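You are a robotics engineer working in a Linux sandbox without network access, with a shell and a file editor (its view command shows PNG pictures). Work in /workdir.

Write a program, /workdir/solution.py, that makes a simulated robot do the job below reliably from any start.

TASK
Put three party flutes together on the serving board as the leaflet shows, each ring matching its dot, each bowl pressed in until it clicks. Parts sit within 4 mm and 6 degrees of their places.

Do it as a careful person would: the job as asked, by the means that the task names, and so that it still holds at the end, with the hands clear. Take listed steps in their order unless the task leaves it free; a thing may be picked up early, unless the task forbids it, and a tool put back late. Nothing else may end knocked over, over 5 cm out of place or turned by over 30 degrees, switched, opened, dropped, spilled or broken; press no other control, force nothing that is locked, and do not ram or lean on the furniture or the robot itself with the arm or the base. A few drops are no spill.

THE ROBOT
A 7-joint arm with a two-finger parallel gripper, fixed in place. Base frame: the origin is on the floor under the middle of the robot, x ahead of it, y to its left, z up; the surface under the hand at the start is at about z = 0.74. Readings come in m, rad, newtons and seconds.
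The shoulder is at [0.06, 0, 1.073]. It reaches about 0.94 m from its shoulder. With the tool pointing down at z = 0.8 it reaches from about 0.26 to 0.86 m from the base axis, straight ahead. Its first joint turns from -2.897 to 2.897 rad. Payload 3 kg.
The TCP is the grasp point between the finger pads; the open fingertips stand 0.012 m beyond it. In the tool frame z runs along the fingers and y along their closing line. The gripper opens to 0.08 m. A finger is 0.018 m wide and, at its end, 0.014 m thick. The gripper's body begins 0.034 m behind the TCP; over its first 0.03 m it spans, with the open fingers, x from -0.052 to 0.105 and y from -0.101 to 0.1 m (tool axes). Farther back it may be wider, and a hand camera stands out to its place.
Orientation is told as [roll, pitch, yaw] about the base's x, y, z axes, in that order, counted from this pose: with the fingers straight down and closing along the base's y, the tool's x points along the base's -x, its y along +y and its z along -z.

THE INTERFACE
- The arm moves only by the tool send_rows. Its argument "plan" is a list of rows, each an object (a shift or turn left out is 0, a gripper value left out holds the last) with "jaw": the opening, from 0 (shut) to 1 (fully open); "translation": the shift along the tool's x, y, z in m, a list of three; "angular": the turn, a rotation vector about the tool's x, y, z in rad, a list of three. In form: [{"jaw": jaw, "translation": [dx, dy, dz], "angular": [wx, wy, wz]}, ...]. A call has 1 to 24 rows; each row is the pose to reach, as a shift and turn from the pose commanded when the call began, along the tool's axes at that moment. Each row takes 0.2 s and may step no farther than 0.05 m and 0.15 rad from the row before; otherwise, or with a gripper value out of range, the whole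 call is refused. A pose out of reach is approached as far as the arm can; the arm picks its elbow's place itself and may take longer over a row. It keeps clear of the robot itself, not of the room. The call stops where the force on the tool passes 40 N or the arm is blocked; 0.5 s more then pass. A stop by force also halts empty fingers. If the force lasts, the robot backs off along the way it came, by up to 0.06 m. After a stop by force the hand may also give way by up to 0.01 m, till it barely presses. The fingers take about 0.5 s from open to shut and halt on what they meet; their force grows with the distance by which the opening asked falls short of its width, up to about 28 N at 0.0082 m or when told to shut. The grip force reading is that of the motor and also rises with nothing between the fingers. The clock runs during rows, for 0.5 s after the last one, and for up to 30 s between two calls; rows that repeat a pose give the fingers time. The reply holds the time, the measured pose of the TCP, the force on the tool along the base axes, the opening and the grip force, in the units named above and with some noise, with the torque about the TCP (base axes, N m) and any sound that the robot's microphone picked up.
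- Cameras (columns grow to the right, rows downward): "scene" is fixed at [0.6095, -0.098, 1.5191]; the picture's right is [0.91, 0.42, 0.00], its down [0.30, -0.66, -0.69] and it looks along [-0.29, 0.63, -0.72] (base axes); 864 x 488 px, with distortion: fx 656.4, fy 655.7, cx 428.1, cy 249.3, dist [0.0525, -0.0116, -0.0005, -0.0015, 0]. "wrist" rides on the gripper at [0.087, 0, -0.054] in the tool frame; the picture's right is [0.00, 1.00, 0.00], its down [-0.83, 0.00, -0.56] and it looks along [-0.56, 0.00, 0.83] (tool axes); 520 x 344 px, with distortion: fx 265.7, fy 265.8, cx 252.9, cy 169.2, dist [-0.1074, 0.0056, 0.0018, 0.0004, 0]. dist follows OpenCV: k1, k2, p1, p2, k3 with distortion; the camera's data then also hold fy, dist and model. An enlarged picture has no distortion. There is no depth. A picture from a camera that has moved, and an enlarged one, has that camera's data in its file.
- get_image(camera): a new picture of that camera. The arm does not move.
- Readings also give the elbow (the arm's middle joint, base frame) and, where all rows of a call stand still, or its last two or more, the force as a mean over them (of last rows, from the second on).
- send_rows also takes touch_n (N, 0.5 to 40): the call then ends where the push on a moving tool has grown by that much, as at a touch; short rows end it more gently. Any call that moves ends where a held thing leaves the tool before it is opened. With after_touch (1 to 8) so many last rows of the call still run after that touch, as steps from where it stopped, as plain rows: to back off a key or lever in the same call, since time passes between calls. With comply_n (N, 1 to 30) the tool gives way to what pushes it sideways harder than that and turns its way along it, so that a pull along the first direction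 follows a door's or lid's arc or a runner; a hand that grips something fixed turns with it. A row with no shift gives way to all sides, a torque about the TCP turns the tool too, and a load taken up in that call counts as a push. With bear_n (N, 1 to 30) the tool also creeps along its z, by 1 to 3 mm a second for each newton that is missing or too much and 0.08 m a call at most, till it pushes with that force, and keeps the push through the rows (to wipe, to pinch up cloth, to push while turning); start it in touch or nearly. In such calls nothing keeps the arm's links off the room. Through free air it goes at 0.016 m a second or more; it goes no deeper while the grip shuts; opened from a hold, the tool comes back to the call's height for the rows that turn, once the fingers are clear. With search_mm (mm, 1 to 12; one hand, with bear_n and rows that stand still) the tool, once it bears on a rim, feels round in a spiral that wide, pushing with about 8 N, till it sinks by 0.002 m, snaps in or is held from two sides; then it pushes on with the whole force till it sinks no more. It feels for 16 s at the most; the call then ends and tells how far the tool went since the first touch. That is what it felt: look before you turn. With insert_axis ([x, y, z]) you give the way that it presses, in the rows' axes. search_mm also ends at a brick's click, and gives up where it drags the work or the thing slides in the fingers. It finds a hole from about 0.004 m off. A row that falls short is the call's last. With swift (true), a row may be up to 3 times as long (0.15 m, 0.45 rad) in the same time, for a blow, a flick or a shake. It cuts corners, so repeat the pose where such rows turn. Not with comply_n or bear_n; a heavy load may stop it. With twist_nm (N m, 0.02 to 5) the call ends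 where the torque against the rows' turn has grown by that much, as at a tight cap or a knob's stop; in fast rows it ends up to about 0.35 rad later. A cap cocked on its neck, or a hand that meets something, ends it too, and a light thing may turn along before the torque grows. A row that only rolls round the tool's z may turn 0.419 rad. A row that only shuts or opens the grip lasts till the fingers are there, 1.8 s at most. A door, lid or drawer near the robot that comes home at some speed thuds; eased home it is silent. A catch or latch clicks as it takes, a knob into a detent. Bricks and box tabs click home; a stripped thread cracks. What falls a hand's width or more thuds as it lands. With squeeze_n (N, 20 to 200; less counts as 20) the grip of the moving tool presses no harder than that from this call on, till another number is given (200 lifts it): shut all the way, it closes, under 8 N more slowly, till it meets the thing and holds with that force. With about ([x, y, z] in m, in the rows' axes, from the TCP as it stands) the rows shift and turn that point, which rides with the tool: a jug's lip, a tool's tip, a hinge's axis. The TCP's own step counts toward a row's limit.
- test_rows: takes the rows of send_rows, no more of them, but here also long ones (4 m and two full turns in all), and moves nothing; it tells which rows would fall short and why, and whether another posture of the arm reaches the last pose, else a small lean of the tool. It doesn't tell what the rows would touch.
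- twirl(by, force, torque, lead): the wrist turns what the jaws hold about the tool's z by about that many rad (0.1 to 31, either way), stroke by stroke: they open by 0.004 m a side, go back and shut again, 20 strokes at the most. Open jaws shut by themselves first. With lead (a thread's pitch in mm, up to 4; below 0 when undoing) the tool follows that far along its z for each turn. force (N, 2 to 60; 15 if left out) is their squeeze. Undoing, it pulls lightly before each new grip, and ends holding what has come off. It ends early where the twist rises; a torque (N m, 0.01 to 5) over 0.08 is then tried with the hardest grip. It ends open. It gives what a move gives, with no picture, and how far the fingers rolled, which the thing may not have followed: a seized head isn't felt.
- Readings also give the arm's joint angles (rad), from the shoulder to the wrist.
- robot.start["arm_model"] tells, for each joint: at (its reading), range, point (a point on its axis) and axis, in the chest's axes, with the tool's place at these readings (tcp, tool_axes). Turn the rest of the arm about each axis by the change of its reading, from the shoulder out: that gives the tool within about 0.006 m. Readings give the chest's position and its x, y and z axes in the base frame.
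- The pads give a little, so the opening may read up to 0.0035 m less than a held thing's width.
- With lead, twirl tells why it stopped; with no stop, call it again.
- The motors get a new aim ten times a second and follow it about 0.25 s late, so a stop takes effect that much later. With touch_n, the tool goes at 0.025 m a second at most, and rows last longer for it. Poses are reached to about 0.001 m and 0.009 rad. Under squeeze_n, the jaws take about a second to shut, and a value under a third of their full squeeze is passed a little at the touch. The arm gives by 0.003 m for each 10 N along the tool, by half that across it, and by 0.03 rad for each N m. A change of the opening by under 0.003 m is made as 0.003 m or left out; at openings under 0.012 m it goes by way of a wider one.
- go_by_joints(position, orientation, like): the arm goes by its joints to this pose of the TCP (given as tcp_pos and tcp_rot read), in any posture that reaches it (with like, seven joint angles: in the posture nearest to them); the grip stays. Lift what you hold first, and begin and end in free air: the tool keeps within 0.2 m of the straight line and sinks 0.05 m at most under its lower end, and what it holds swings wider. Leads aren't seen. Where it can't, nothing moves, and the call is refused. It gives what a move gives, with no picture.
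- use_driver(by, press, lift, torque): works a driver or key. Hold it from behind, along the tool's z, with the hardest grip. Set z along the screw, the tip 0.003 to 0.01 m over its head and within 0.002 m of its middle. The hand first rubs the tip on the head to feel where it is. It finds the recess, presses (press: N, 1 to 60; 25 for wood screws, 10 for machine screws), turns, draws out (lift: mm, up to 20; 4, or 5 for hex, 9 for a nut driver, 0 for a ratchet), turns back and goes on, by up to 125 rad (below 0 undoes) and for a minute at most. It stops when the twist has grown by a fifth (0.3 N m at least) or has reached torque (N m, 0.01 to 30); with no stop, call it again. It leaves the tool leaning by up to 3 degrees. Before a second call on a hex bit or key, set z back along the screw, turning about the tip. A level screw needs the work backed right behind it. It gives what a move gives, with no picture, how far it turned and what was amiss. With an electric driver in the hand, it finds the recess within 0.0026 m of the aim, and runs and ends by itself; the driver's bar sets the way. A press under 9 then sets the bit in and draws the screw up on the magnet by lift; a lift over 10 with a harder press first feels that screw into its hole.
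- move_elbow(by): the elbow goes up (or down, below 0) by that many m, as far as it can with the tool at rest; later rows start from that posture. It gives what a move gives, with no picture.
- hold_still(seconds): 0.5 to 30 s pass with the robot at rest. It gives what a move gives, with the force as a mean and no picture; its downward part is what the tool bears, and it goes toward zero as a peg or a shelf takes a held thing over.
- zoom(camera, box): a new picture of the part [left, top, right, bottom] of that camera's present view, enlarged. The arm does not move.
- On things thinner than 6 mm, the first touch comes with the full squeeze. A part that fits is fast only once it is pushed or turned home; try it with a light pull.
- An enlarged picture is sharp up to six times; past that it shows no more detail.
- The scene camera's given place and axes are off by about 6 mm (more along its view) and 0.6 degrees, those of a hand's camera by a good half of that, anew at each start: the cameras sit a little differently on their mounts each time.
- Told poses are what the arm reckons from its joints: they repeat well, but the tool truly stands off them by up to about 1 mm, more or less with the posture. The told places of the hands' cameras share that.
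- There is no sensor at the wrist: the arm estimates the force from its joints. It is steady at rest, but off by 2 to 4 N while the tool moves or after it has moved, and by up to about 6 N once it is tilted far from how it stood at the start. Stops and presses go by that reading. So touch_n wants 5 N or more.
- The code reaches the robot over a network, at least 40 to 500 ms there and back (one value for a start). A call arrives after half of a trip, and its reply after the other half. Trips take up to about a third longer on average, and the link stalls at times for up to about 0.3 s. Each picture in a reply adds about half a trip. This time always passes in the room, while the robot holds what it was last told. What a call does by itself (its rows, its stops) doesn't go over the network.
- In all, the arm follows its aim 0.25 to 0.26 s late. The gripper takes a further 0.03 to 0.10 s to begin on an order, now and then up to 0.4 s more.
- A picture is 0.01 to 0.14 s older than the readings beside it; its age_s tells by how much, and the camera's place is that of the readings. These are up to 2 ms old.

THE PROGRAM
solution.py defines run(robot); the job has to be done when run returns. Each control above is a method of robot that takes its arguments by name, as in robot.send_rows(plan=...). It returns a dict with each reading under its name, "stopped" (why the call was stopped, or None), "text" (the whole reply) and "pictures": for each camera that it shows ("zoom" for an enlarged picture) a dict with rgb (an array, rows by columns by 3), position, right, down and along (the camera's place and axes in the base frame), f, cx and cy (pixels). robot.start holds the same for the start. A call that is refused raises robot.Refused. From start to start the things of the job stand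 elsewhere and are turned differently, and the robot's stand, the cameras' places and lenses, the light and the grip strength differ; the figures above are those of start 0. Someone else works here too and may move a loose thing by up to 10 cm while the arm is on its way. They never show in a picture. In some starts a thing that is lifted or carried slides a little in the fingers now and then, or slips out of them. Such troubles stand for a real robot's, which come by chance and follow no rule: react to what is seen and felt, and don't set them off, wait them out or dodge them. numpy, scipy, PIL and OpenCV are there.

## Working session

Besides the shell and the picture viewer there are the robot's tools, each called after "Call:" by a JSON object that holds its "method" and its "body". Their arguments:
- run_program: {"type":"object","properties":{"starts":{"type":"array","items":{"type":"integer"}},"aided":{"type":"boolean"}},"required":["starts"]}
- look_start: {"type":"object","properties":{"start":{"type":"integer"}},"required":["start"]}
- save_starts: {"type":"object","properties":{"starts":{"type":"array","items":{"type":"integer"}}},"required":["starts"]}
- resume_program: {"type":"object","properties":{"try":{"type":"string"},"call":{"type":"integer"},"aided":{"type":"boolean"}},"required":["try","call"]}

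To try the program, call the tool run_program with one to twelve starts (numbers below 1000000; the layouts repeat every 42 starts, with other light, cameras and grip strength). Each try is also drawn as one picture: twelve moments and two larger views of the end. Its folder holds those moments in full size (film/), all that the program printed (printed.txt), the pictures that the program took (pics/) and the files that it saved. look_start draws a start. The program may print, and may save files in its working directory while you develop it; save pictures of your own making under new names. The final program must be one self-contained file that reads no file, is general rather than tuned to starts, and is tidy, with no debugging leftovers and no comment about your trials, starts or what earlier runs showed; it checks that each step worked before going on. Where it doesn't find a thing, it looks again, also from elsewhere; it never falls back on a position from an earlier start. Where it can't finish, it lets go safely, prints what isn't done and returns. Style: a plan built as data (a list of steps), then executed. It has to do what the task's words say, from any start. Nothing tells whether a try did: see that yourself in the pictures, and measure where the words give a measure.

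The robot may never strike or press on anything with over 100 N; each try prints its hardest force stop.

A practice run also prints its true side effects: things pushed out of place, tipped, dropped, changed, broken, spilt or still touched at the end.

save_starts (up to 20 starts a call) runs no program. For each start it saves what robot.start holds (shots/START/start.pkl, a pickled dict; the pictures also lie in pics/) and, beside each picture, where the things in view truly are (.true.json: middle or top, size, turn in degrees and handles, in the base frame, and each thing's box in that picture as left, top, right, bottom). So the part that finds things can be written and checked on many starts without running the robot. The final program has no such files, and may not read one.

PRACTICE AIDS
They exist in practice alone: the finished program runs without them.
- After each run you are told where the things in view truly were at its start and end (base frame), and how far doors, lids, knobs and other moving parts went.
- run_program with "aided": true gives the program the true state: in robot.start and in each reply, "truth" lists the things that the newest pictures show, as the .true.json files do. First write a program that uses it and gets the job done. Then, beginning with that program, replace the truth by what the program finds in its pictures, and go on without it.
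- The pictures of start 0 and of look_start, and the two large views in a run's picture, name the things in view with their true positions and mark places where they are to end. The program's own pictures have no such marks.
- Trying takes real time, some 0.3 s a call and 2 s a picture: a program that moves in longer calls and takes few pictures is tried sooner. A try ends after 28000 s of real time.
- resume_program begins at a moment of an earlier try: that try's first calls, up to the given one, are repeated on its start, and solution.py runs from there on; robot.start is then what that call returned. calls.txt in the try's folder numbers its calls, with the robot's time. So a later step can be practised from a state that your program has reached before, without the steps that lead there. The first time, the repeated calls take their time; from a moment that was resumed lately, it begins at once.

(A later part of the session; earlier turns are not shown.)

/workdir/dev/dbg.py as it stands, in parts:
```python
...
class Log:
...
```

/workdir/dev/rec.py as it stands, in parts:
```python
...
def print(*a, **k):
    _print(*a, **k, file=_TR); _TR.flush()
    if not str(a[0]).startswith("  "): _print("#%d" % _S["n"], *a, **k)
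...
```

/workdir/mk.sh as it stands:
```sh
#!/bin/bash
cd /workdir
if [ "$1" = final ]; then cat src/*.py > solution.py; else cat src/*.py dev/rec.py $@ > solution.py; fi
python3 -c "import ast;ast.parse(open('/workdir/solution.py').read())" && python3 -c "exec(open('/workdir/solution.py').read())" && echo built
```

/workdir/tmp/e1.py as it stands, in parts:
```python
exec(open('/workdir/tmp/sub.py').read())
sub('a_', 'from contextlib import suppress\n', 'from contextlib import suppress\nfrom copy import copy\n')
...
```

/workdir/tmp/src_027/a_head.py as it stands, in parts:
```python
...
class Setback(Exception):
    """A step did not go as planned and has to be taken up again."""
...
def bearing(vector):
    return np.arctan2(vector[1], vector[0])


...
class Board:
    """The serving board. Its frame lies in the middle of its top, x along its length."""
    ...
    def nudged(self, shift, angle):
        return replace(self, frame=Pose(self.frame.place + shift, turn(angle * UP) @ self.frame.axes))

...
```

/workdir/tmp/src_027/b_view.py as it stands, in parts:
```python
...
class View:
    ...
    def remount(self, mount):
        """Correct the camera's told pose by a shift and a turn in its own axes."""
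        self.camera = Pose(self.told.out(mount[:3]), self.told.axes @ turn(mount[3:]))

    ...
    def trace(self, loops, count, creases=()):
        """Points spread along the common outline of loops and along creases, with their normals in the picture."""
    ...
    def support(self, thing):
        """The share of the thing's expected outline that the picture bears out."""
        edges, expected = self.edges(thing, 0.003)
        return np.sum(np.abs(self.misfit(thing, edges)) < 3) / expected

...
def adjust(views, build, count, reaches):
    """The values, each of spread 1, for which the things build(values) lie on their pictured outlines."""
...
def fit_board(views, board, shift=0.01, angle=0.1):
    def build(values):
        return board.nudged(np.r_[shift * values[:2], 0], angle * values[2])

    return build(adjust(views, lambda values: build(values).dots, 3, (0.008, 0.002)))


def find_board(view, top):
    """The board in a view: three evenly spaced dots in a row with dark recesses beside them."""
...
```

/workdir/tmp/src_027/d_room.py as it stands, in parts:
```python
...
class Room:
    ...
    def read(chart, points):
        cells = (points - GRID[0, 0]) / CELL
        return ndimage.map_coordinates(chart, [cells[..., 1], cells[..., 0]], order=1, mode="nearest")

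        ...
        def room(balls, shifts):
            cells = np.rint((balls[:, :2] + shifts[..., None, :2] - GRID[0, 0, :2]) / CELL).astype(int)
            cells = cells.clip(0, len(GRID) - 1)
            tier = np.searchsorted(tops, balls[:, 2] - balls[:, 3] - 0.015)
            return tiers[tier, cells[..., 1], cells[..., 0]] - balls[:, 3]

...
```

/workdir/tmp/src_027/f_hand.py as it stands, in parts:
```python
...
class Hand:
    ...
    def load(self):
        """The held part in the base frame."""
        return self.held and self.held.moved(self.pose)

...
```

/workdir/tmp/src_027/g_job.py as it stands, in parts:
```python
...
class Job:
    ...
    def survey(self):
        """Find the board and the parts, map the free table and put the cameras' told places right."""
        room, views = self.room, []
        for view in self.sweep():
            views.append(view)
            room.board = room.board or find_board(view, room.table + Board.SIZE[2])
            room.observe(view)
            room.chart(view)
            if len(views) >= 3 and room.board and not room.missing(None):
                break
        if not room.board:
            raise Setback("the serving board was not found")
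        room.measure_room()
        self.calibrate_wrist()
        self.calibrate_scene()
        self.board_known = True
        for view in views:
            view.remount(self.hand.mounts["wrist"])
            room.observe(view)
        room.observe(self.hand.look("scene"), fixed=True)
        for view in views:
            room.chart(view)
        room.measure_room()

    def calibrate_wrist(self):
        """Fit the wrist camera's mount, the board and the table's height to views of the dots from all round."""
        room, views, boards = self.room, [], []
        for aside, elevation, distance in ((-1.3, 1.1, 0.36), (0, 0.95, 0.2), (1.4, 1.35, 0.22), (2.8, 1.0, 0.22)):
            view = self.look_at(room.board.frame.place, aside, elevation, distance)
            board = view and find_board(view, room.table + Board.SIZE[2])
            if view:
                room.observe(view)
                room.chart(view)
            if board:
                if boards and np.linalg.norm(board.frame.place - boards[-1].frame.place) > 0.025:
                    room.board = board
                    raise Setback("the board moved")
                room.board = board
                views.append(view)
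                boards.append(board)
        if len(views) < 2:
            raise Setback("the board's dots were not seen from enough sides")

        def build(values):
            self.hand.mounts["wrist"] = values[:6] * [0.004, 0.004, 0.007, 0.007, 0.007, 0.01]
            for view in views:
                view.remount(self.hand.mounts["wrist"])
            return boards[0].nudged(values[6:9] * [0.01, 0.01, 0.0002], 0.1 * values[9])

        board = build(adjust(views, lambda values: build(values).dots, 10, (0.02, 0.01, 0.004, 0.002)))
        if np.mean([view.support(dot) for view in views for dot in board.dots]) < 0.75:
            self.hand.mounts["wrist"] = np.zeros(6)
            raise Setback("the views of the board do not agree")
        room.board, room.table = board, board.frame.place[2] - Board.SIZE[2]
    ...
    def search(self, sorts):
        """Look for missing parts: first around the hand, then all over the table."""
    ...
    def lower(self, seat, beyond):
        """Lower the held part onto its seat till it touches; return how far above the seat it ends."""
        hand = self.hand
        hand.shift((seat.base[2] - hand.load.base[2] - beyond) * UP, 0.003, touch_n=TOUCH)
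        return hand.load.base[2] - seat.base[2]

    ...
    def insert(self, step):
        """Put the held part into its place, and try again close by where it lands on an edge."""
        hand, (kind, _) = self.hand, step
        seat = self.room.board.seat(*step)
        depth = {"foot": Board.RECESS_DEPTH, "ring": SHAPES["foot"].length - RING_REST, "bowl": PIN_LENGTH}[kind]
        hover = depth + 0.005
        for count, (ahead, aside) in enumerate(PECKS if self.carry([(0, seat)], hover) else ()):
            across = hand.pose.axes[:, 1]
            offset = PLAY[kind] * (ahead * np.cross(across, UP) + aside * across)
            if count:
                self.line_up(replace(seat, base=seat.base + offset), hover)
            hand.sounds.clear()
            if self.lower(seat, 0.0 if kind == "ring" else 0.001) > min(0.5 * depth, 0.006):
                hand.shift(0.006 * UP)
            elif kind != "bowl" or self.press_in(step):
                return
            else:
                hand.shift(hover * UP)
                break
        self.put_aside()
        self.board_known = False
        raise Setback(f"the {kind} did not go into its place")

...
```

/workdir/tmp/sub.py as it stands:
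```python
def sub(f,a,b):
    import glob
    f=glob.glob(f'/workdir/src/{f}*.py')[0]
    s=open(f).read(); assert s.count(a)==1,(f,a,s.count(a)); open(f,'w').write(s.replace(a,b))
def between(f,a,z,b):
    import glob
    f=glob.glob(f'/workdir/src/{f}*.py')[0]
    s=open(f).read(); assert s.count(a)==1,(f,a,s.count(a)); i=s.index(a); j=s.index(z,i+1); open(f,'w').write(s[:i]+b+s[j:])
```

```bash
cd /workdir && cat > tmp/t28.py <<'EOF'
exec(open('dev/data.py').read())
import re
TR={90:(.43,.353,-167),91:(.381,.433,92),93:(.299,.54,-42),94:(.497,.532,-46),98:(.219,.634,-1),110:(.331,.387,-77),88:(.544,.107,155),87:(.408,.021,-174),92:(.493,.526,-62),96:(.303,.402,58),97:(.573,.129,-86),109:(.523,.063,-96)}
for s,T in TR.items():
    d=f'runs/027_start{s}'
    m=re.search(r'#(\d+)-(\d+) .* calibrate_wrist\(\) -> None',open(d+'/trace.txt').read())
    L=Log(os.path.basename(d)); a,b=map(int,m.groups())
    views,boards=[],[]
    for n in sorted(L.views):
        if a<n<=b:
            v=L.view(n); bd=find_board(v,0.758)
            if bd: views.append(v); boards.append(bd)
    out=[]
    for prior in (0.001,0.0002):
        def build(values):
            for view in views: view.remount(values[:6] * [0.004, 0.004, 0.007, 0.007, 0.007, 0.01])
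            return boards[0].nudged(values[6:9] * [0.01, 0.01, prior], 0.1 * values[9])
        val=adjust(views, lambda values: build(values).dots, 10, (0.02, 0.01, 0.004, 0.002)); board = build(val)
        out.append(np.r_[1000*(board.frame.place-[*T[:2],.758]),np.degrees(bearing(board.frame.axes[:,0]))-T[2]].round(1))
    each=[fit_board([v],board) for v in views]
    print(s,len(views),*out,'mount',(val[:6]*[4,4,7,7,7,10]).round(1),'resid',[ (1000*np.linalg.norm(e.frame.place-board.frame.place)).round(1).item() for e in each])
EOF
python3 tmp/t28.py; for s in 90 98 110; do grep -E "check_grip.*foot|lower\(foot|carry.*foot" runs/027_start$s/trace.txt | cut -c1-170; done
```

```text
90 4 [-0.4  0.3  0.2  1.3] [-0.4  0.3  0.1  1.3] mount [  0.4   3.5  -5.   -5.    6.1 -20. ] resid [0.0, 0.0, 0.0, 0.0]
91 4 [-0.8  0.7 -0.3  1.2] [-0.8  0.7 -0.2  1.2] mount [  0.8  -1.9   2.8   2.3   4.4 -11.3] resid [0.1, 0.1, 0.1, 0.0]
93 4 [-0.6  0.1  0.3 -0.1] [-0.6  0.1  0.2 -0.1] mount [ 2.   0.7  5.4  0.8  1.6 -5.2] resid [0.2, 0.0, 0.0, 0.0]
94 4 [0.3 0.  0.1 0.2] [0.3 0.  0.1 0.2] mount [-2.4  0.1  3.4 -1.7  5.7 -5. ] resid [0.1, 0.0, 0.0, 0.1]
98 4 [ 1.2 -0.4 -0.3 -0.3] [ 1.2 -0.4 -0.2 -0.3] mount [-0.8 -0.3 -8.2 -9.6 -2.9  4.5] resid [0.1, 0.1, 0.0, 0.1]
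110 4 [-0.1  0.5  0.   0.2] [-0.1  0.5  0.   0.2] mount [  1.1  -1.5   1.9  -3.1   5.2 -10.3] resid [0.1, 0.0, 0.0, 0.0]
88 4 [ 0.3  0.3  0.5 -0. ] [ 0.3  0.3  0.3 -0. ] mount [ 1.2  0.1 -5.6  0.2 -2.8  6.9] resid [0.1, 0.1, 0.2, 0.1]
87 4 [0.9 0.8 0.3 0.9] [0.9 0.8 0.2 0.9] mount [ -0.9  -1.4  -3.3   7.2   9.  -11.9] resid [0.1, 0.0, 0.0, 0.1]
92 4 [-1.   1.2 -0.2 -0. ] [-1.1  1.2 -0.2 -0. ] mount [ -3.6   2.3   3.3  -6.6   5.9 -11.7] resid [0.1, 0.0, 0.1, 0.1]
96 4 [ 0.6 -0.   0.6 -0.5] [ 0.7 -0.   0.4 -0.5] mount [ 0.3  0.7  6.5 -5.3 -0.3  7.9] resid [0.2, 0.0, 0.0, 0.1]
97 4 [-0.7  0.7 -0.8  0.3] [-0.7  0.7 -0.5  0.3] mount [ 3.5 -2.  -6.7 -4.7  2.7  3.1] resid [0.1, 0.1, 0.1, 0.0]
109 4 [-0.8  0.7 -0.2  0.2] [-0.8  0.7 -0.1  0.2] mount [-0.2  1.5  2.7  3.9 -1.9 -3. ] resid [0.1, 0.1, 0.1, 0.0]
   #46-47 t=77 cpu=0.7 check_grip() -> None foot/gold@[ 0.0011 -0.      0.0254]^[ 0.003  0.    -1.   ]
   #41-51 t=82 cpu=1.3 carry([1 foot], 0.0110) -> foot/gold@[0.5175 0.3649 0.7521]^[0. 0. 1.] q=[ 0.86  0.58 -0.17  2.07  0.2   0.5  -2.08]
   #51-52 t=84 cpu=0.0 lower(foot/gold@[0.5175 0.3649 0.7521]^[0. 0. 1.], 0.0010) -> 0.0044 [-0.2 -1.7  2.3]
   #57-58 t=90 cpu=0.0 lower(foot/gold@[0.5175 0.3649 0.7521]^[0. 0. 1.], 0.0010) -> 0.0054 [-0.7 -0.2  2.6]
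   #60-61 t=93 cpu=0.0 lower(foot/gold@[0.5175 0.3649 0.7521]^[0. 0. 1.], 0.0010) -> 0.0050 [-0.3 -2.1  1.3]
   #66-67 t=99 cpu=0.0 lower(foot/gold@[0.5175 0.3649 0.7521]^[0. 0. 1.], 0.0010) -> -0.0005 [-0.2 -1.8  1. ]
   #85-86 t=125 cpu=0.7 check_grip() -> None foot/gold@[ 0.0005 -0.      0.0253]^[-0.003  0.    -1.   ]
   #80-88 t=128 cpu=1.3 carry([1 foot], 0.0110) -> foot/gold@[0.4322 0.3432 0.7521]^[0. 0. 1.] q=[ 0.88  0.43 -0.12  2.35  0.14  0.37 -2.24]
   #88-89 t=130 cpu=0.0 lower(foot/gold@[0.4322 0.3432 0.7521]^[0. 0. 1.], 0.0010) -> -0.0003 [-1.  -0.8  0.7]
   #106-107 t=157 cpu=0.8 check_grip() -> None foot/gold@[ 0.     -0.      0.0249]^[ 0.001  0.    -1.   ]
   #101-108 t=159 cpu=1.6 carry([1 foot], 0.0110) -> foot/gold@[0.3469 0.3214 0.7521]^[0. 0. 1.] q=[ 0.91  0.3  -0.05  2.61  0.06  0.22 -2.34]
   #108-109 t=161 cpu=0.0 lower(foot/gold@[0.3469 0.3214 0.7521]^[0. 0. 1.], 0.0010) -> 0.0001 [ 1.  -1.   1.6]
   #48-49 t=90 cpu=0.7 check_grip() -> None foot/gold@[0.0004 0.     0.0252]^[-0.005  0.    -1.   ]
   #43-51 t=93 cpu=1.3 carry([1 foot], 0.0110) -> foot/gold@[0.3084 0.6421 0.7518]^[0. 0. 1.] q=[ 0.92  0.85  0.32  1.6  -0.35  0.75 -1.61]
   #51-52 t=95 cpu=0.0 lower(foot/gold@[0.3084 0.6421 0.7518]^[0. 0. 1.], 0.0010) -> 0.0050 [1.2 1.8 1.4]
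   #56-57 t=100 cpu=0.0 lower(foot/gold@[0.3084 0.6421 0.7518]^[0. 0. 1.], 0.0010) -> 0.0054 [ 2.5  1.  -0.8]
   #62-63 t=106 cpu=0.0 lower(foot/gold@[0.3084 0.6421 0.7518]^[0. 0. 1.], 0.0010) -> 0.0051 [0.8 0.5 0.9]
   #68-69 t=112 cpu=0.0 lower(foot/gold@[0.3084 0.6421 0.7518]^[0. 0. 1.], 0.0010) -> -0.0001 [1.2 1.1 0.8]
   #87-88 t=141 cpu=1.1 check_grip() -> None foot/gold@[ 0.0003 -0.      0.0245]^[-0.  0. -1.]
   #81-92 t=146 cpu=1.6 carry([1 foot], 0.0110) -> foot/gold@[0.2204 0.6441 0.7518]^[0. 0. 1.] q=[ 1.02  0.79  0.33  1.72 -0.38  0.7  -1.06]
   #92-93 t=148 cpu=0.0 lower(foot/gold@[0.2204 0.6441 0.7518]^[0. 0. 1.], 0.0010) -> 0.0056 [0.9 0.4 1.2]
   #97-98 t=153 cpu=0.0 lower(foot/gold@[0.2204 0.6441 0.7518]^[0. 0. 1.], 0.0010) -> 0.0051 [0.8 0.7 1.9]
   #100-101 t=156 cpu=0.0 lower(foot/gold@[0.2204 0.6441 0.7518]^[0. 0. 1.], 0.0010) -> 0.0055 [2.  1.  1.3]
   #106-107 t=162 cpu=0.0 lower(foot/gold@[0.2204 0.6441 0.7518]^[0. 0. 1.], 0.0010) -> -0.0002 [1.  0.9 0.9]
   #125-126 t=187 cpu=0.7 check_grip() -> None foot/gold@[ 0.0006 -0.      0.0245]^[-0.002  0.    -1.   ]
   #120-130 t=192 cpu=1.2 carry([1 foot], 0.0110) -> foot/gold@[0.1324 0.646  0.7518]^[0. 0. 1.] q=[ 1.1   0.77  0.38  1.78 -0.42  0.67 -0.9 ]
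   #130-131 t=193 cpu=0.0 lower(foot/gold@[0.1324 0.646  0.7518]^[0. 0. 1.], 0.0010) -> -0.0003 [0.4 1.7 2.8]
   #40-41 t=74 cpu=0.7 check_grip() -> None foot/gold@[-0.0004 -0.      0.0259]^[-0.004 -0.    -1.   ]
   #35-42 t=76 cpu=1.3 carry([1 foot], 0.0110) -> foot/gold@[0.321  0.4755 0.752 ]^[0. 0. 1.] q=[ 1.06  0.49  0.01  2.22 -0.    0.43 -2.46]
   #42-43 t=78 cpu=0.0 lower(foot/gold@[0.321  0.4755 0.752 ]^[0. 0. 1.], 0.0010) -> -0.0005 [0.2 0.2 2.8]
   #60-61 t=106 cpu=1.1 check_grip() -> None foot/gold@[ 0.0005 -0.      0.025 ]^[-0.005  0.    -1.   ]
   #55-65 t=112 cpu=1.7 carry([1 foot], 0.0110) -> foot/gold@[0.3411 0.3899 0.752 ]^[0. 0. 1.] q=[ 1.17  0.4  -0.19  2.43  0.25  0.33 -1.46]
   #65-66 t=114 cpu=0.0 lower(foot/gold@[0.3411 0.3899 0.752 ]^[0. 0. 1.], 0.0010) -> 0.0051 [ 2.3 -0.4  3.1]
   #70-71 t=119 cpu=0.0 lower(foot/gold@[0.3411 0.3899 0.752 ]^[0. 0. 1.], 0.0010) -> 0.0054 [-1.  -0.7  3.5]
   #76-77 t=126 cpu=0.0 lower(foot/gold@[0.3411 0.3899 0.752 ]^[0. 0. 1.], 0.0010) -> 0.0050 [-0.7 -0.2  3.9]
   #79-80 t=129 cpu=0.0 lower(foot/gold@[0.3411 0.3899 0.752 ]^[0. 0. 1.], 0.0010) -> -0.0001 [ 2.7 -1.3  4.2]
   #98-99 t=160 cpu=0.7 check_grip() -> None foot/gold@[ 0.0002 -0.      0.0256]^[-0.003  0.    -1.   ]
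   #92-101 t=163 cpu=1.4 carry([1 foot], 0.0110) -> foot/gold@[0.3613 0.3042 0.752 ]^[0. 0. 1.] q=[ 1.05  0.31 -0.21  2.61  0.27  0.24 -1.63]
   #101-102 t=164 cpu=0.0 lower(foot/gold@[0.3613 0.3042 0.752 ]^[0. 0. 1.], 0.0010) -> 0.0044 [-1.3  0.6  1.2]
   #107-108 t=171 cpu=0.0 lower(foot/gold@[0.3613 0.3042 0.752 ]^[0. 0. 1.], 0.0010) -> 0.0055 [ 1.5 -1.4  2.7]
   #113-114 t=177 cpu=0.0 lower(foot/gold@[0.3613 0.3042 0.752 ]^[0. 0. 1.], 0.0010) -> 0.0055 [-0.6  1.   2.1]
   #119-120 t=184 cpu=0.0 lower(foot/gold@[0.3613 0.3042 0.752 ]^[0. 0. 1.], 0.0010) -> -0.0006 [0.2 0.5 3.5]
```

```bash
cd /workdir && cat > tmp/t29.py <<'EOF'
exec(open('dev/data.py').read())
import re
TR={90:(.43,.353,-167),91:(.381,.433,92),93:(.299,.54,-42),94:(.497,.532,-46),98:(.219,.634,-1),110:(.331,.387,-77),88:(.544,.107,155),87:(.408,.021,-174),92:(.493,.526,-62),96:(.303,.402,58),97:(.573,.129,-86),109:(.523,.063,-96)}
TR={k%42:v for k,v in TR.items()}
for f in glob.glob('shots/*/pics/000_scene.true.json'):
    for x in json.load(open(f))['things']:
        if x['name']=='serving board': TR[int(f.split('/')[1])]=(*x['centre'][:2],x['yaw'])
rows=[]
for d in sorted(glob.glob('runs/02[0457]*')+glob.glob('runs/019*')):
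    m=re.search(r'#(\d+)-(\d+) .* calibrate_wrist\(\) -> None',open(d+'/trace.txt').read())
    s=int(d.split('start')[1]); T=TR.get(s%42)
    if not m or not T: continue
    L=Log(os.path.basename(d)); a,b=map(int,m.groups())
    views,boards,far=[],[],[]
    for n in sorted(L.views):
        if 0<n<=b and L.views[n][2]=='wrist':
            v=L.view(n); bd=find_board(v,0.758)
            if bd and n>a: views.append(v); boards.append(bd)
            elif bd: far.append(v)
    out=[]
    for vs in (views,views+far[:3]):
        def build(values):
            for view in vs: view.remount(values[:6] * [0.004, 0.004, 0.007, 0.007, 0.007, 0.01])
            return boards[0].nudged(values[6:9] * [0.01, 0.01, 0.0002], 0.1 * values[9])
        val=adjust(vs, lambda values: build(values).dots, 10, (0.02, 0.01, 0.004, 0.002)); board = build(val)
        out.append(np.r_[1000*(board.frame.place-[*T[:2],.758]),(np.degrees(bearing(board.frame.axes[:,0]))-T[2]+180)%360-180,val[5]*10,np.mean([view.support(dot) for view in vs for dot in board.dots])].round(2))
    print(s,len(far),*out,flush=True); rows.append(out)
print(np.sqrt((np.array(rows)**2).mean(0))); print(np.array(rows).mean(0))
EOF
python3 tmp/t29.py
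```

```text
64 2 [ 0.07 -0.51  0.27  0.68 -1.28  1.  ] [ 0.14 -0.54  0.26  0.29  5.95  1.  ]
65 4 [-0.99 -0.83  1.05  0.93 -6.89  1.  ] [-0.99 -0.94  0.88  0.24  4.62  1.  ]
67 4 [ 0.25  0.89 -0.41  0.38 -0.38  1.  ] [ 0.24  0.9  -0.4   0.24  1.78  1.  ]
68 3 [-0.32  0.41  0.21  0.41 -6.62  1.  ] [-0.27  0.4   0.1   0.1  -1.67  1.  ]
70 4 [-1.14  0.53  0.22  0.96 -6.62  1.  ] [-1.15  0.43  0.18  0.18  7.27  1.  ]
73 4 [ 0.52 -0.12 -0.15  0.2   2.29  1.  ] [ 0.56 -0.1  -0.16  0.28  0.89  1.  ]
76 3 [ 1.25 -0.24 -0.37  0.09 -6.27  1.  ] [ 1.29 -0.28 -0.36  0.01 -4.68  1.  ]
78 3 [ 0.35 -0.17  0.25  0.33  0.78  1.  ] [ 0.33 -0.2   0.31  0.05  5.12  1.  ]
79 3 [ 1.29 -1.66 -0.45 -0.22  2.16  1.  ] [ 1.33 -1.69 -0.49 -0.38  4.85  1.  ]
81 3 [ -0.7    0.38  -0.08   0.21 -13.7    1.  ] [-0.76  0.33  0.04 -0.23 -6.93  0.97]
45 2 [ 0.11  0.62  0.32  0.67 -3.71  1.  ] [0.12 0.63 0.14 0.38 1.16 1.  ]
49 4 [-0.22 -1.25 -0.32  0.78 -0.63  1.  ] [-0.28 -1.26 -0.23  0.37  6.18  1.  ]
51 3 [-0.61 -0.58  0.36 -0.66  8.13  1.  ] [-0.63 -0.55  0.44 -0.45  4.51  1.  ]
69 3 [ 0.91 -0.11 -0.08 -0.45  6.34  1.  ] [ 0.89 -0.22 -0.07 -0.45  6.38  1.  ]
72 2 [ 0.2   0.43  0.22 -0.43  6.32  1.  ] [ 0.2   0.42  0.21 -0.1   0.78  1.  ]
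75 5 [ 0.38  0.88  0.12  0.17 -7.56  1.  ] [ 0.4   0.91  0.13 -0.05 -4.14  1.  ]
82 3 [ 0.73  0.08 -0.42 -0.5   8.31  1.  ] [ 0.77  0.14 -0.37 -0.09  1.03  1.  ]
89 3 [ 0.8   0.42  0.14  0.67 -8.03  1.  ] [0.78 0.44 0.15 0.01 2.49 1.  ]
95 1 [ -0.57  -0.13  -0.     0.33 -15.4    1.  ] [-0.56 -0.29 -0.1  -0.33 -3.39  1.  ]
100 3 [-0.34  0.41 -0.15 -0.27  4.06  1.  ] [-0.3   0.37 -0.23  0.03 -0.62  1.  ]
103 3 [ -0.69  -0.95   1.36   0.3  -16.77   0.99] [-0.56 -1.17  1.33 -0.17 -9.89  1.  ]
106 3 [-0.52 -1.31 -0.22 -0.27 14.85  1.  ] [-0.52 -1.33 -0.31  0.2   6.07  1.  ]
107 3 [-1.32 -0.76  0.32  0.33 -3.39  1.  ] [-1.41 -0.72  0.46  0.27 -2.67  1.  ]
85 2 [-0.77  0.77  0.04  0.25  1.32  1.  ] [-0.74  0.78 -0.01  0.28  0.26  1.  ]
88 2 [ 0.27  0.23 -0.22  0.05  5.92  1.  ] [ 0.26  0.17 -0.23  0.13  4.98  1.  ]
109 4 [-0.78  0.7  -0.13  0.17 -2.99  1.  ] [-0.83  0.71  0.02  0.17 -3.28  1.  ]
110 3 [ -0.1    0.46   0.02   0.23 -10.32   1.  ] [-0.06  0.45  0.01 -0.03 -6.22  1.  ]
87 1 [  0.91   0.76   0.15   0.91 -11.93   1.  ] [ 0.9   0.75  0.2   0.45 -3.72  1.  ]
88 2 [ 0.27  0.27  0.32 -0.03  6.9   1.  ] [0.28 0.23 0.29 0.06 5.85 1.  ]
90 3 [ -0.39   0.33   0.14   1.31 -19.99   1.  ] [-0.31  0.25  0.2   0.41 -3.18  1.  ]
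91 3 [ -0.84   0.73  -0.21   1.18 -11.25   1.  ] [-0.93  0.75 -0.07  0.49 -0.38  1.  ]
92 3 [ -1.05   1.19  -0.17  -0.02 -11.75   1.  ] [-1.15  1.12  0.   -0.33 -7.19  1.  ]
93 3 [-0.63  0.08  0.2  -0.08 -5.2   1.  ] [-0.63  0.02  0.21 -0.41  0.14  1.  ]
94 3 [ 0.26  0.02  0.07  0.22 -5.02  1.  ] [ 0.22 -0.02  0.11  0.1  -3.31  1.  ]
96 2 [ 0.66 -0.03  0.43 -0.53  7.9   1.  ] [ 0.68 -0.03  0.4  -0.33  4.31  1.  ]
97 5 [-0.71  0.69 -0.52  0.31  3.07  1.  ] [-0.72  0.7  -0.43  0.24  4.08  1.  ]
98 5 [ 2.18 -0.43 -0.24 -0.25  4.52  1.  ] [ 2.2  -0.44 -0.44 -0.52  9.6   1.  ]
[[0.7782 0.6725 0.3796 0.5315 8.4522 0.9997]
 [0.7934 0.6853 0.3671 0.282  4.7589 0.9992]]
[[-0.0346  0.0595  0.0559  0.2259 -2.5089  0.9997]
 [-0.0327  0.0303  0.0586  0.03    0.7305  0.9992]]
```

```bash
cd /workdir && cat > tmp/e2.py <<'EOF'
exec(open('/workdir/tmp/sub.py').read())
sub('g_','        self.calibrate_wrist()\n','        self.calibrate_wrist(views)\n')
sub('g_','''    def calibrate_wrist(self):
        """Fit the wrist camera's mount, the board and the table's height to views of the dots from all round."""''','''    def calibrate_wrist(self, overviews):
        """Fit the wrist camera's mount, the board and the table's height to views of the dots from near and far."""''')
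sub('g_','''            raise Setback("the board's dots were not seen from enough sides")
''','''            raise Setback("the board's dots were not seen from enough sides")
        sightings = [(view, find_board(view, room.table + Board.SIZE[2])) for view in overviews]
        views += [view for view, board in sightings
                  if board and np.linalg.norm(board.frame.place - room.board.frame.place) < 0.025][:3]
''')
sub('g_','''            if self.lower(seat, 0.0 if kind == "ring" else 0.001) > min(0.5 * depth, 0.006):
''','''            height = self.lower(seat, 0.0 if kind == "ring" else 0.001)
            if kind == "ring" and 0.004 < height < depth - 0.004:          # over the foot's neck, but not yet down
                height = self.lower(seat, 0.0)
            if height > max(0.5 * depth, depth - 0.007):
''')
EOF
python3 tmp/e2.py && ./mk.sh && rm -f trace.txt
```

```text
built
```

Call:
{"method": "run_program", "body": {"starts": [110,111,112,113,114,115,116,117,118,119,120,121]}}

```text
start 110: the program ran to its end; ended at 476 s after 285 calls; force stops 0; side effects: none; picture: runs/028_start110/film.png
truly, at the start (base frame, m): serving board middle [0.331, 0.387, 0.749], turned -77.0 degrees; flute foot middle [0.202, 0.61, 0.756], turned 75.0 degrees; red marker ring middle [0.598, 0.538, 0.745], turned -39.0 degrees; flute foot middle [0.372, 0.629, 0.756], turned -119.0 degrees; teal marker ring middle [0.497, 0.488, 0.745], turned -91.0 degrees; flute foot middle [0.244, 0.718, 0.756], turned -166.0 degrees; purple marker ring middle [0.539, 0.447, 0.745], turned -73.0 degrees; flute bowl middle [0.511, 0.3, 0.816], turned -69.0 degrees; flute bowl middle [0.65, 0.27, 0.816], turned -37.0 degrees; flute bowl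 middle [0.642, 0.383, 0.816], turned -50.0 degrees
truly, at the end (base frame, m): serving board middle [0.331, 0.387, 0.749], turned -77.0 degrees; flute foot middle [0.341, 0.391, 0.768], turned 90.0 degrees; red marker ring middle [0.32, 0.476, 0.765], turned -8.0 degrees; flute foot middle [0.32, 0.476, 0.768], turned -126.0 degrees; teal marker ring middle [0.342, 0.391, 0.765], turned -98.0 degrees; flute foot middle [0.361, 0.304, 0.768], turned -143.0 degrees; purple marker ring middle [0.361, 0.304, 0.765], turned -65.0 degrees; flute bowl middle [0.341, 0.391, 0.848], turned -29.0 degrees; flute bowl middle [0.32, 0.476, 0.848], turned 150.0 degrees; flute bowl middle [0.361, 0.304, 0.848], turned -99.0 degrees
#52 put the foot at the teal dot: the foot is not as it was seen
#285 The three flutes are put together.
#285 END calls=285 clock=476 cpu=61

start 111: the program ran to its end; ended at 414 s after 279 calls; force stops 0; side effects: none; picture: runs/028_start111/film.png
truly, at the start (base frame, m): serving board middle [0.381, 0.521, 0.749], turned -46.0 degrees; flute foot middle [0.269, 0.453, 0.756], turned 134.0 degrees; red marker ring middle [0.753, 0.326, 0.745], turned -45.0 degrees; flute foot middle [0.235, 0.806, 0.756], turned 45.0 degrees; teal marker ring middle [0.135, 0.518, 0.745], turned -117.0 degrees; flute foot middle [0.444, 0.622, 0.756], turned -10.0 degrees; purple marker ring middle [0.378, 0.663, 0.745], turned -52.0 degrees; flute bowl middle [0.367, 0.358, 0.816], turned -18.0 degrees; flute bowl middle [0.5, 0.319, 0.816], turned -48.0 degrees; flute bowl middle [0.564, 0.366, 0.816], turned -71.0 degrees
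truly, at the end (base frame, m): serving board middle [0.381, 0.521, 0.749], turned -46.0 degrees; flute foot middle [0.327, 0.592, 0.768], turned 121.0 degrees; red marker ring middle [0.328, 0.592, 0.765], turned 1.0 degrees; flute foot middle [0.45, 0.464, 0.768], turned -90.0 degrees; teal marker ring middle [0.388, 0.528, 0.765], turned -140.0 degrees; flute foot middle [0.388, 0.528, 0.768], turned 34.0 degrees; purple marker ring middle [0.451, 0.464, 0.765], turned 173.0 degrees; flute bowl middle [0.327, 0.592, 0.848], turned 117.0 degrees; flute bowl middle [0.388, 0.528, 0.848], turned -147.0 degrees; flute bowl middle [0.45, 0.464, 0.848], turned -79.0 degrees; flute leaflet middle [0.672, 0.676, 0.873], turned -31.0 degrees
#98 put the ring at the red dot: the ring cannot be got at
#279 The three flutes are put together.
#279 END calls=279 clock=414 cpu=57

start 112: the program ran to its end; ended at 435 s after 267 calls; force stops 0; side effects: none; picture: runs/028_start112/film.png
truly, at the start (base frame, m): serving board middle [0.56, 0.026, 0.749], turned 169.0 degrees; flute foot middle [0.382, 0.332, 0.756], turned -28.0 degrees; red marker ring middle [0.723, 0.157, 0.745], turned 71.0 degrees; flute foot middle [0.547, 0.241, 0.756], turned 129.0 degrees; teal marker ring middle [0.661, 0.167, 0.745], turned -1.0 degrees; flute foot middle [0.415, 0.211, 0.756], turned 159.0 degrees; purple marker ring middle [0.47, 0.317, 0.745], turned 145.0 degrees; flute bowl middle [0.413, -0.128, 0.816], turned -61.0 degrees; flute bowl middle [0.505, -0.224, 0.816], turned -93.0 degrees; flute bowl middle [0.641, -0.1, 0.816], turned -87.0 degrees; e-shaped letter middle [0.59, -0.424, 0.794], turned -90.0 degrees
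truly, at the end (base frame, m): serving board middle [0.56, 0.026, 0.749], turned 169.0 degrees; flute foot middle [0.557, 0.015, 0.768], turned -67.0 degrees; red marker ring middle [0.644, 0.0, 0.765], turned 18.0 degrees; flute foot middle [0.644, -0.001, 0.768], turned 77.0 degrees; teal marker ring middle [0.557, 0.016, 0.765], turned -8.0 degrees; flute foot middle [0.471, 0.032, 0.768], turned 99.0 degrees; purple marker ring middle [0.472, 0.032, 0.765], turned 138.0 degrees; flute bowl middle [0.557, 0.015, 0.848], turned -179.0 degrees; flute bowl middle [0.644, -0.001, 0.848], turned 101.0 degrees; flute bowl middle [0.471, 0.032, 0.848], turned -161.0 degrees; flute leaflet middle [0.865, 0.151, 0.873], turned -91.0 degrees
#267 The three flutes are put together.
#267 END calls=267 clock=435 cpu=56

start 113: the program ran to its end; ended at 394 s after 278 calls; force stops 0; side effects: none; picture: runs/028_start113/film.png
truly, at the start (base frame, m): 
truly, at the end (base frame, m): serving board middle [0.49, -0.073, 0.749], turned 19.0 degrees; flute foot middle [0.487, -0.063, 0.768], turned 122.0 degrees; red marker ring middle [0.404, -0.091, 0.765], turned 53.0 degrees; flute foot middle [0.404, -0.092, 0.768], turned 73.0 degrees; teal marker ring middle [0.487, -0.063, 0.765], turned 118.0 degrees; flute foot middle [0.571, -0.036, 0.768], turned 118.0 degrees; purple marker ring middle [0.57, -0.036, 0.765], turned 138.0 degrees; flute bowl middle [0.487, -0.063, 0.848], turned -162.0 degrees; flute bowl middle [0.571, -0.036, 0.848], turned 145.0 degrees; flute bowl middle [0.404, -0.092, 0.848], turned -178.0 degrees
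#278 The three flutes are put together.
#278 END calls=278 clock=394 cpu=56

start 114: the program ran to its end; ended at 538 s after 317 calls; force stops 0; side effects: none; picture: runs/028_start114/film.png
truly, at the start (base frame, m): serving board middle [0.456, 0.055, 0.749], turned 115.0 degrees; flute foot middle [0.536, 0.348, 0.756], turned -120.0 degrees; red marker ring middle [0.654, -0.003, 0.745], turned -87.0 degrees; flute foot middle [0.687, 0.344, 0.756], turned 98.0 degrees; teal marker ring middle [0.546, -0.21, 0.745], turned -66.0 degrees; flute foot middle [0.701, 0.219, 0.756], turned 76.0 degrees; purple marker ring middle [0.713, -0.126, 0.745], turned 77.0 degrees; flute bowl middle [0.648, -0.061, 0.816], turned -84.0 degrees; flute bowl middle [0.569, -0.289, 0.816], turned -56.0 degrees; flute bowl middle [0.731, -0.066, 0.816], turned -94.0 degrees
truly, at the end (base frame, m): serving board middle [0.456, 0.055, 0.749], turned 115.0 degrees; flute foot middle [0.485, -0.029, 0.768], turned -180.0 degrees; red marker ring middle [0.485, -0.03, 0.765], turned 138.0 degrees; flute foot middle [0.41, 0.129, 0.768], turned 75.0 degrees; teal marker ring middle [0.447, 0.052, 0.765], turned -171.0 degrees; flute foot middle [0.446, 0.051, 0.768], turned 67.0 degrees; purple marker ring middle [0.409, 0.129, 0.765], turned 159.0 degrees; flute bowl middle [0.446, 0.051, 0.848], turned 52.0 degrees; flute bowl middle [0.485, -0.029, 0.848], turned 93.0 degrees; flute bowl middle [0.41, 0.129, 0.848], turned 86.0 degrees
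#317 The three flutes are put together.
#317 END calls=317 clock=538 cpu=65

start 115: the program ran to its end; ended at 554 s after 281 calls; force stops 0; side effects: none; picture: runs/028_start115/film.png
truly, at the start (base frame, m): serving board middle [0.396, 0.487, 0.749], turned -43.0 degrees; flute foot middle [0.22, 0.438, 0.756], turned 48.0 degrees; red marker ring middle [0.305, 0.327, 0.745], turned -112.0 degrees; flute foot middle [0.444, 0.63, 0.756], turned -142.0 degrees; teal marker ring middle [0.333, 0.41, 0.745], turned -5.0 degrees; flute foot middle [0.34, 0.734, 0.756], turned 45.0 degrees; purple marker ring middle [0.578, 0.54, 0.745], turned 112.0 degrees; flute bowl middle [0.475, 0.274, 0.816], turned -25.0 degrees; flute bowl middle [0.58, 0.241, 0.816], turned -27.0 degrees; flute bowl middle [0.571, 0.337, 0.816], turned -36.0 degrees
truly, at the end (base frame, m): serving board middle [0.396, 0.487, 0.749], turned -43.0 degrees; flute foot middle [0.468, 0.434, 0.768], turned 49.0 degrees; red marker ring middle [0.336, 0.553, 0.765], turned -75.0 degrees; flute foot middle [0.337, 0.553, 0.768], turned -134.0 degrees; teal marker ring middle [0.403, 0.494, 0.765], turned -61.0 degrees; flute foot middle [0.403, 0.494, 0.768], turned 97.0 degrees; purple marker ring middle [0.467, 0.434, 0.765], turned 67.0 degrees; flute bowl middle [0.403, 0.494, 0.848], turned -145.0 degrees; flute bowl middle [0.337, 0.553, 0.848], turned -137.0 degrees; flute bowl middle [0.468, 0.434, 0.848], turned -130.0 degrees; flute leaflet middle [0.654, 0.683, 0.873], turned -48.0 degrees
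#55 put the foot at the teal dot: the foot is not as it was seen
#281 The three flutes are put together.
#281 END calls=281 clock=553 cpu=57

start 116: the program ran to its end; ended at 492 s after 277 calls; force stops 0; side effects: none; picture: runs/028_start116/film.png
truly, at the start (base frame, m): 
truly, at the end (base frame, m): serving board middle [0.416, 0.588, 0.749], turned -51.0 degrees; flute foot middle [0.48, 0.527, 0.768], turned 107.0 degrees; red marker ring middle [0.368, 0.662, 0.765], turned 86.0 degrees; flute foot middle [0.425, 0.595, 0.768], turned 139.0 degrees; teal marker ring middle [0.425, 0.595, 0.765], turned -129.0 degrees; flute foot middle [0.368, 0.662, 0.768], turned -159.0 degrees; purple marker ring middle [0.481, 0.526, 0.765], turned -131.0 degrees; flute bowl middle [0.425, 0.595, 0.848], turned -122.0 degrees; flute bowl middle [0.368, 0.662, 0.848], turned -154.0 degrees; flute bowl middle [0.48, 0.527, 0.848], turned -151.0 degrees; flute leaflet middle [0.605, 0.815, 0.873], turned -56.0 degrees
#277 The three flutes are put together.
#277 END calls=277 clock=491 cpu=53

start 117: the program ran to its end; ended at 652 s after 335 calls; force stops 0; side effects: none; picture: runs/028_start117/film.png
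truly, at the start (base frame, m): serving board middle [0.602, 0.104, 0.749], turned 93.0 degrees; flute foot middle [0.72, 0.251, 0.756], turned 109.0 degrees; red marker ring middle [0.817, -0.161, 0.745], turned -125.0 degrees; flute foot middle [0.766, 0.37, 0.756], turned 29.0 degrees; teal marker ring middle [0.679, 0.325, 0.745], turned 148.0 degrees; flute foot middle [0.849, 0.175, 0.756], turned 15.0 degrees; purple marker ring middle [0.825, 0.012, 0.745], turned -28.0 degrees; flute bowl middle [0.604, -0.088, 0.816], turned -82.0 degrees; flute bowl middle [0.672, -0.167, 0.816], turned -105.0 degrees; flute bowl middle [0.797, -0.081, 0.816], turned -114.0 degrees
truly, at the end (base frame, m): serving board middle [0.602, 0.104, 0.749], turned 93.0 degrees; flute foot middle [0.588, 0.191, 0.768], turned 109.0 degrees; red marker ring middle [0.596, 0.016, 0.765], turned 48.0 degrees; flute foot middle [0.592, 0.103, 0.768], turned 74.0 degrees; teal marker ring middle [0.592, 0.102, 0.765], turned 126.0 degrees; flute foot middle [0.596, 0.015, 0.768], turned -80.0 degrees; purple marker ring middle [0.587, 0.192, 0.765], turned -65.0 degrees; flute bowl middle [0.592, 0.103, 0.848], turned -173.0 degrees; flute bowl middle [0.588, 0.191, 0.848], turned 161.0 degrees; flute bowl middle [0.596, 0.015, 0.848], turned -118.0 degrees; flute leaflet middle [1.032, 0.096, 0.873], turned -95.0 degrees
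#85 put the foot at the red dot: the foot left the fingers
#212 put the bowl at the purple dot: the bowl did not go into its place
#335 The three flutes are put together.
#335 END calls=335 clock=651 cpu=69

start 118: the program ran to its end; ended at 451 s after 300 calls; force stops 0; side effects: none; picture: runs/028_start118/film.png
truly, at the start (base frame, m): serving board middle [0.525, 0.17, 0.749], turned -90.0 degrees; flute foot middle [0.408, 0.053, 0.756], turned 157.0 degrees; red marker ring middle [0.565, -0.054, 0.745], turned 9.0 degrees; flute foot middle [0.585, 0.431, 0.756], turned -178.0 degrees; teal marker ring middle [0.504, 0.522, 0.745], turned 92.0 degrees; flute foot middle [0.686, 0.287, 0.756], turned -169.0 degrees; purple marker ring middle [0.316, 0.264, 0.745], turned 50.0 degrees; flute bowl middle [0.488, -0.028, 0.816], turned -84.0 degrees; flute bowl middle [0.498, -0.134, 0.816], turned -120.0 degrees; flute bowl middle [0.655, 0.073, 0.816], turned -78.0 degrees; flute leaflet middle [0.864, 0.182, 0.873], turned -89.0 degrees
truly, at the end (base frame, m): serving board middle [0.525, 0.17, 0.749], turned -90.0 degrees; flute foot middle [0.536, 0.082, 0.768], turned 172.0 degrees; red marker ring middle [0.535, 0.257, 0.765], turned 64.0 degrees; flute foot middle [0.535, 0.257, 0.768], turned 162.0 degrees; teal marker ring middle [0.536, 0.17, 0.765], turned 107.0 degrees; flute foot middle [0.536, 0.169, 0.768], turned 129.0 degrees; purple marker ring middle [0.536, 0.082, 0.765], turned 126.0 degrees; flute bowl middle [0.536, 0.082, 0.848], turned -163.0 degrees; flute bowl middle [0.536, 0.169, 0.848], turned 134.0 degrees; flute bowl middle [0.535, 0.257, 0.848], turned -71.0 degrees; flute leaflet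 middle [0.864, 0.182, 0.873], turned -89.0 degrees
#219 put the bowl at the teal dot: a part had to be put elsewhere first
#300 The three flutes are put together.
#300 END calls=300 clock=450 cpu=66

start 119: the program ran to its end; ended at 418 s after 277 calls; force stops 0; side effects: none; picture: runs/028_start119/film.png
truly, at the start (base frame, m): 
truly, at the end (base frame, m): serving board middle [0.426, 0.378, 0.749], turned -170.0 degrees; flute foot middle [0.428, 0.368, 0.768], turned 26.0 degrees; red marker ring middle [0.514, 0.381, 0.765], turned 83.0 degrees; flute foot middle [0.514, 0.382, 0.768], turned 131.0 degrees; teal marker ring middle [0.427, 0.368, 0.765], turned -134.0 degrees; flute foot middle [0.342, 0.354, 0.768], turned -60.0 degrees; purple marker ring middle [0.342, 0.353, 0.765], turned 44.0 degrees; flute bowl middle [0.514, 0.382, 0.848], turned -118.0 degrees; flute bowl middle [0.428, 0.368, 0.848], turned -153.0 degrees; flute bowl middle [0.342, 0.354, 0.848], turned -104.0 degrees
#277 The three flutes are put together.
#277 END calls=277 clock=418 cpu=55

start 120: the program ran to its end; ended at 712 s after 458 calls; force stops 1, the hardest at 40 N; side effects: none; picture: runs/028_start120/film.png
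truly, at the start (base frame, m): serving board middle [0.38, 0.58, 0.749], turned -44.0 degrees; flute foot middle [0.519, 0.662, 0.756], turned -98.0 degrees; red marker ring middle [0.321, 0.483, 0.745], turned -154.0 degrees; flute foot middle [0.097, 0.774, 0.756], turned -178.0 degrees; teal marker ring middle [0.346, 0.763, 0.745], turned 147.0 degrees; flute foot middle [0.245, 0.744, 0.756], turned -162.0 degrees; purple marker ring middle [0.477, 0.27, 0.745], turned 79.0 degrees; flute bowl middle [0.385, 0.424, 0.816], turned -37.0 degrees; flute bowl middle [0.634, 0.369, 0.816], turned -58.0 degrees; flute bowl middle [0.601, 0.46, 0.816], turned -34.0 degrees; e-shaped letter middle [0.788, 0.259, 0.794], turned -45.0 degrees
truly, at the end (base frame, m): serving board middle [0.382, 0.584, 0.749], turned -43.0 degrees; flute foot middle [0.454, 0.53, 0.768], turned 45.0 degrees; red marker ring middle [0.324, 0.651, 0.765], turned -176.0 degrees; flute foot middle [0.389, 0.59, 0.768], turned 116.0 degrees; teal marker ring middle [0.389, 0.591, 0.765], turned 96.0 degrees; flute foot middle [0.324, 0.651, 0.768], turned -177.0 degrees; purple marker ring middle [0.454, 0.531, 0.765], turned 72.0 degrees; flute bowl middle [0.389, 0.59, 0.848], turned 67.0 degrees; flute bowl middle [0.324, 0.651, 0.848], turned -180.0 degrees; flute bowl middle [0.454, 0.53, 0.848], turned -132.0 degrees; flute leaflet middle [0.682, 0.759, 0.873], turned -54.0 degrees
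#122 put the ring at the teal dot: the ring is not as it was seen
#239 put the bowl at the teal dot: the hand met something on its way
#246 put the bowl at the teal dot: the hand met something on its way
#377 put the bowl at the teal dot: the bowl did not go into its place
#458 The three flutes are put together.
#458 END calls=458 clock=712 cpu=72

start 121: the program ran to its end; ended at 439 s after 270 calls; force stops 0; side effects: none; picture: runs/028_start121/film.png
truly, at the start (base frame, m): serving board middle [0.386, 0.592, 0.749], turned -132.0 degrees; flute foot middle [0.255, 0.745, 0.756], turned 10.0 degrees; red marker ring middle [0.437, 0.494, 0.745], turned -116.0 degrees; flute foot middle [0.164, 0.477, 0.756], turned -79.0 degrees; teal marker ring middle [0.583, 0.578, 0.745], turned 60.0 degrees; flute foot middle [0.111, 0.668, 0.756], turned -44.0 degrees; purple marker ring middle [0.538, 0.378, 0.745], turned -66.0 degrees; flute bowl middle [0.52, 0.482, 0.816], turned -39.0 degrees; flute bowl middle [0.519, 0.263, 0.816], turned -12.0 degrees; flute bowl middle [0.629, 0.487, 0.816], turned -50.0 degrees
truly, at the end (base frame, m): serving board middle [0.386, 0.592, 0.749], turned -132.0 degrees; flute foot middle [0.393, 0.585, 0.768], turned 4.0 degrees; red marker ring middle [0.451, 0.65, 0.765], turned -177.0 degrees; flute foot middle [0.334, 0.519, 0.768], turned -102.0 degrees; teal marker ring middle [0.393, 0.585, 0.765], turned 46.0 degrees; flute foot middle [0.451, 0.649, 0.768], turned -104.0 degrees; purple marker ring middle [0.334, 0.519, 0.765], turned 16.0 degrees; flute bowl middle [0.451, 0.649, 0.848], turned -164.0 degrees; flute bowl middle [0.393, 0.585, 0.848], turned -153.0 degrees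; flute bowl middle [0.334, 0.519, 0.848], turned -123.0 degrees; flute leaflet middle [0.608, 0.811, 0.873], turned -42.0 degrees
#270 The three flutes are put together.
#270 END calls=270 clock=439 cpu=57
```

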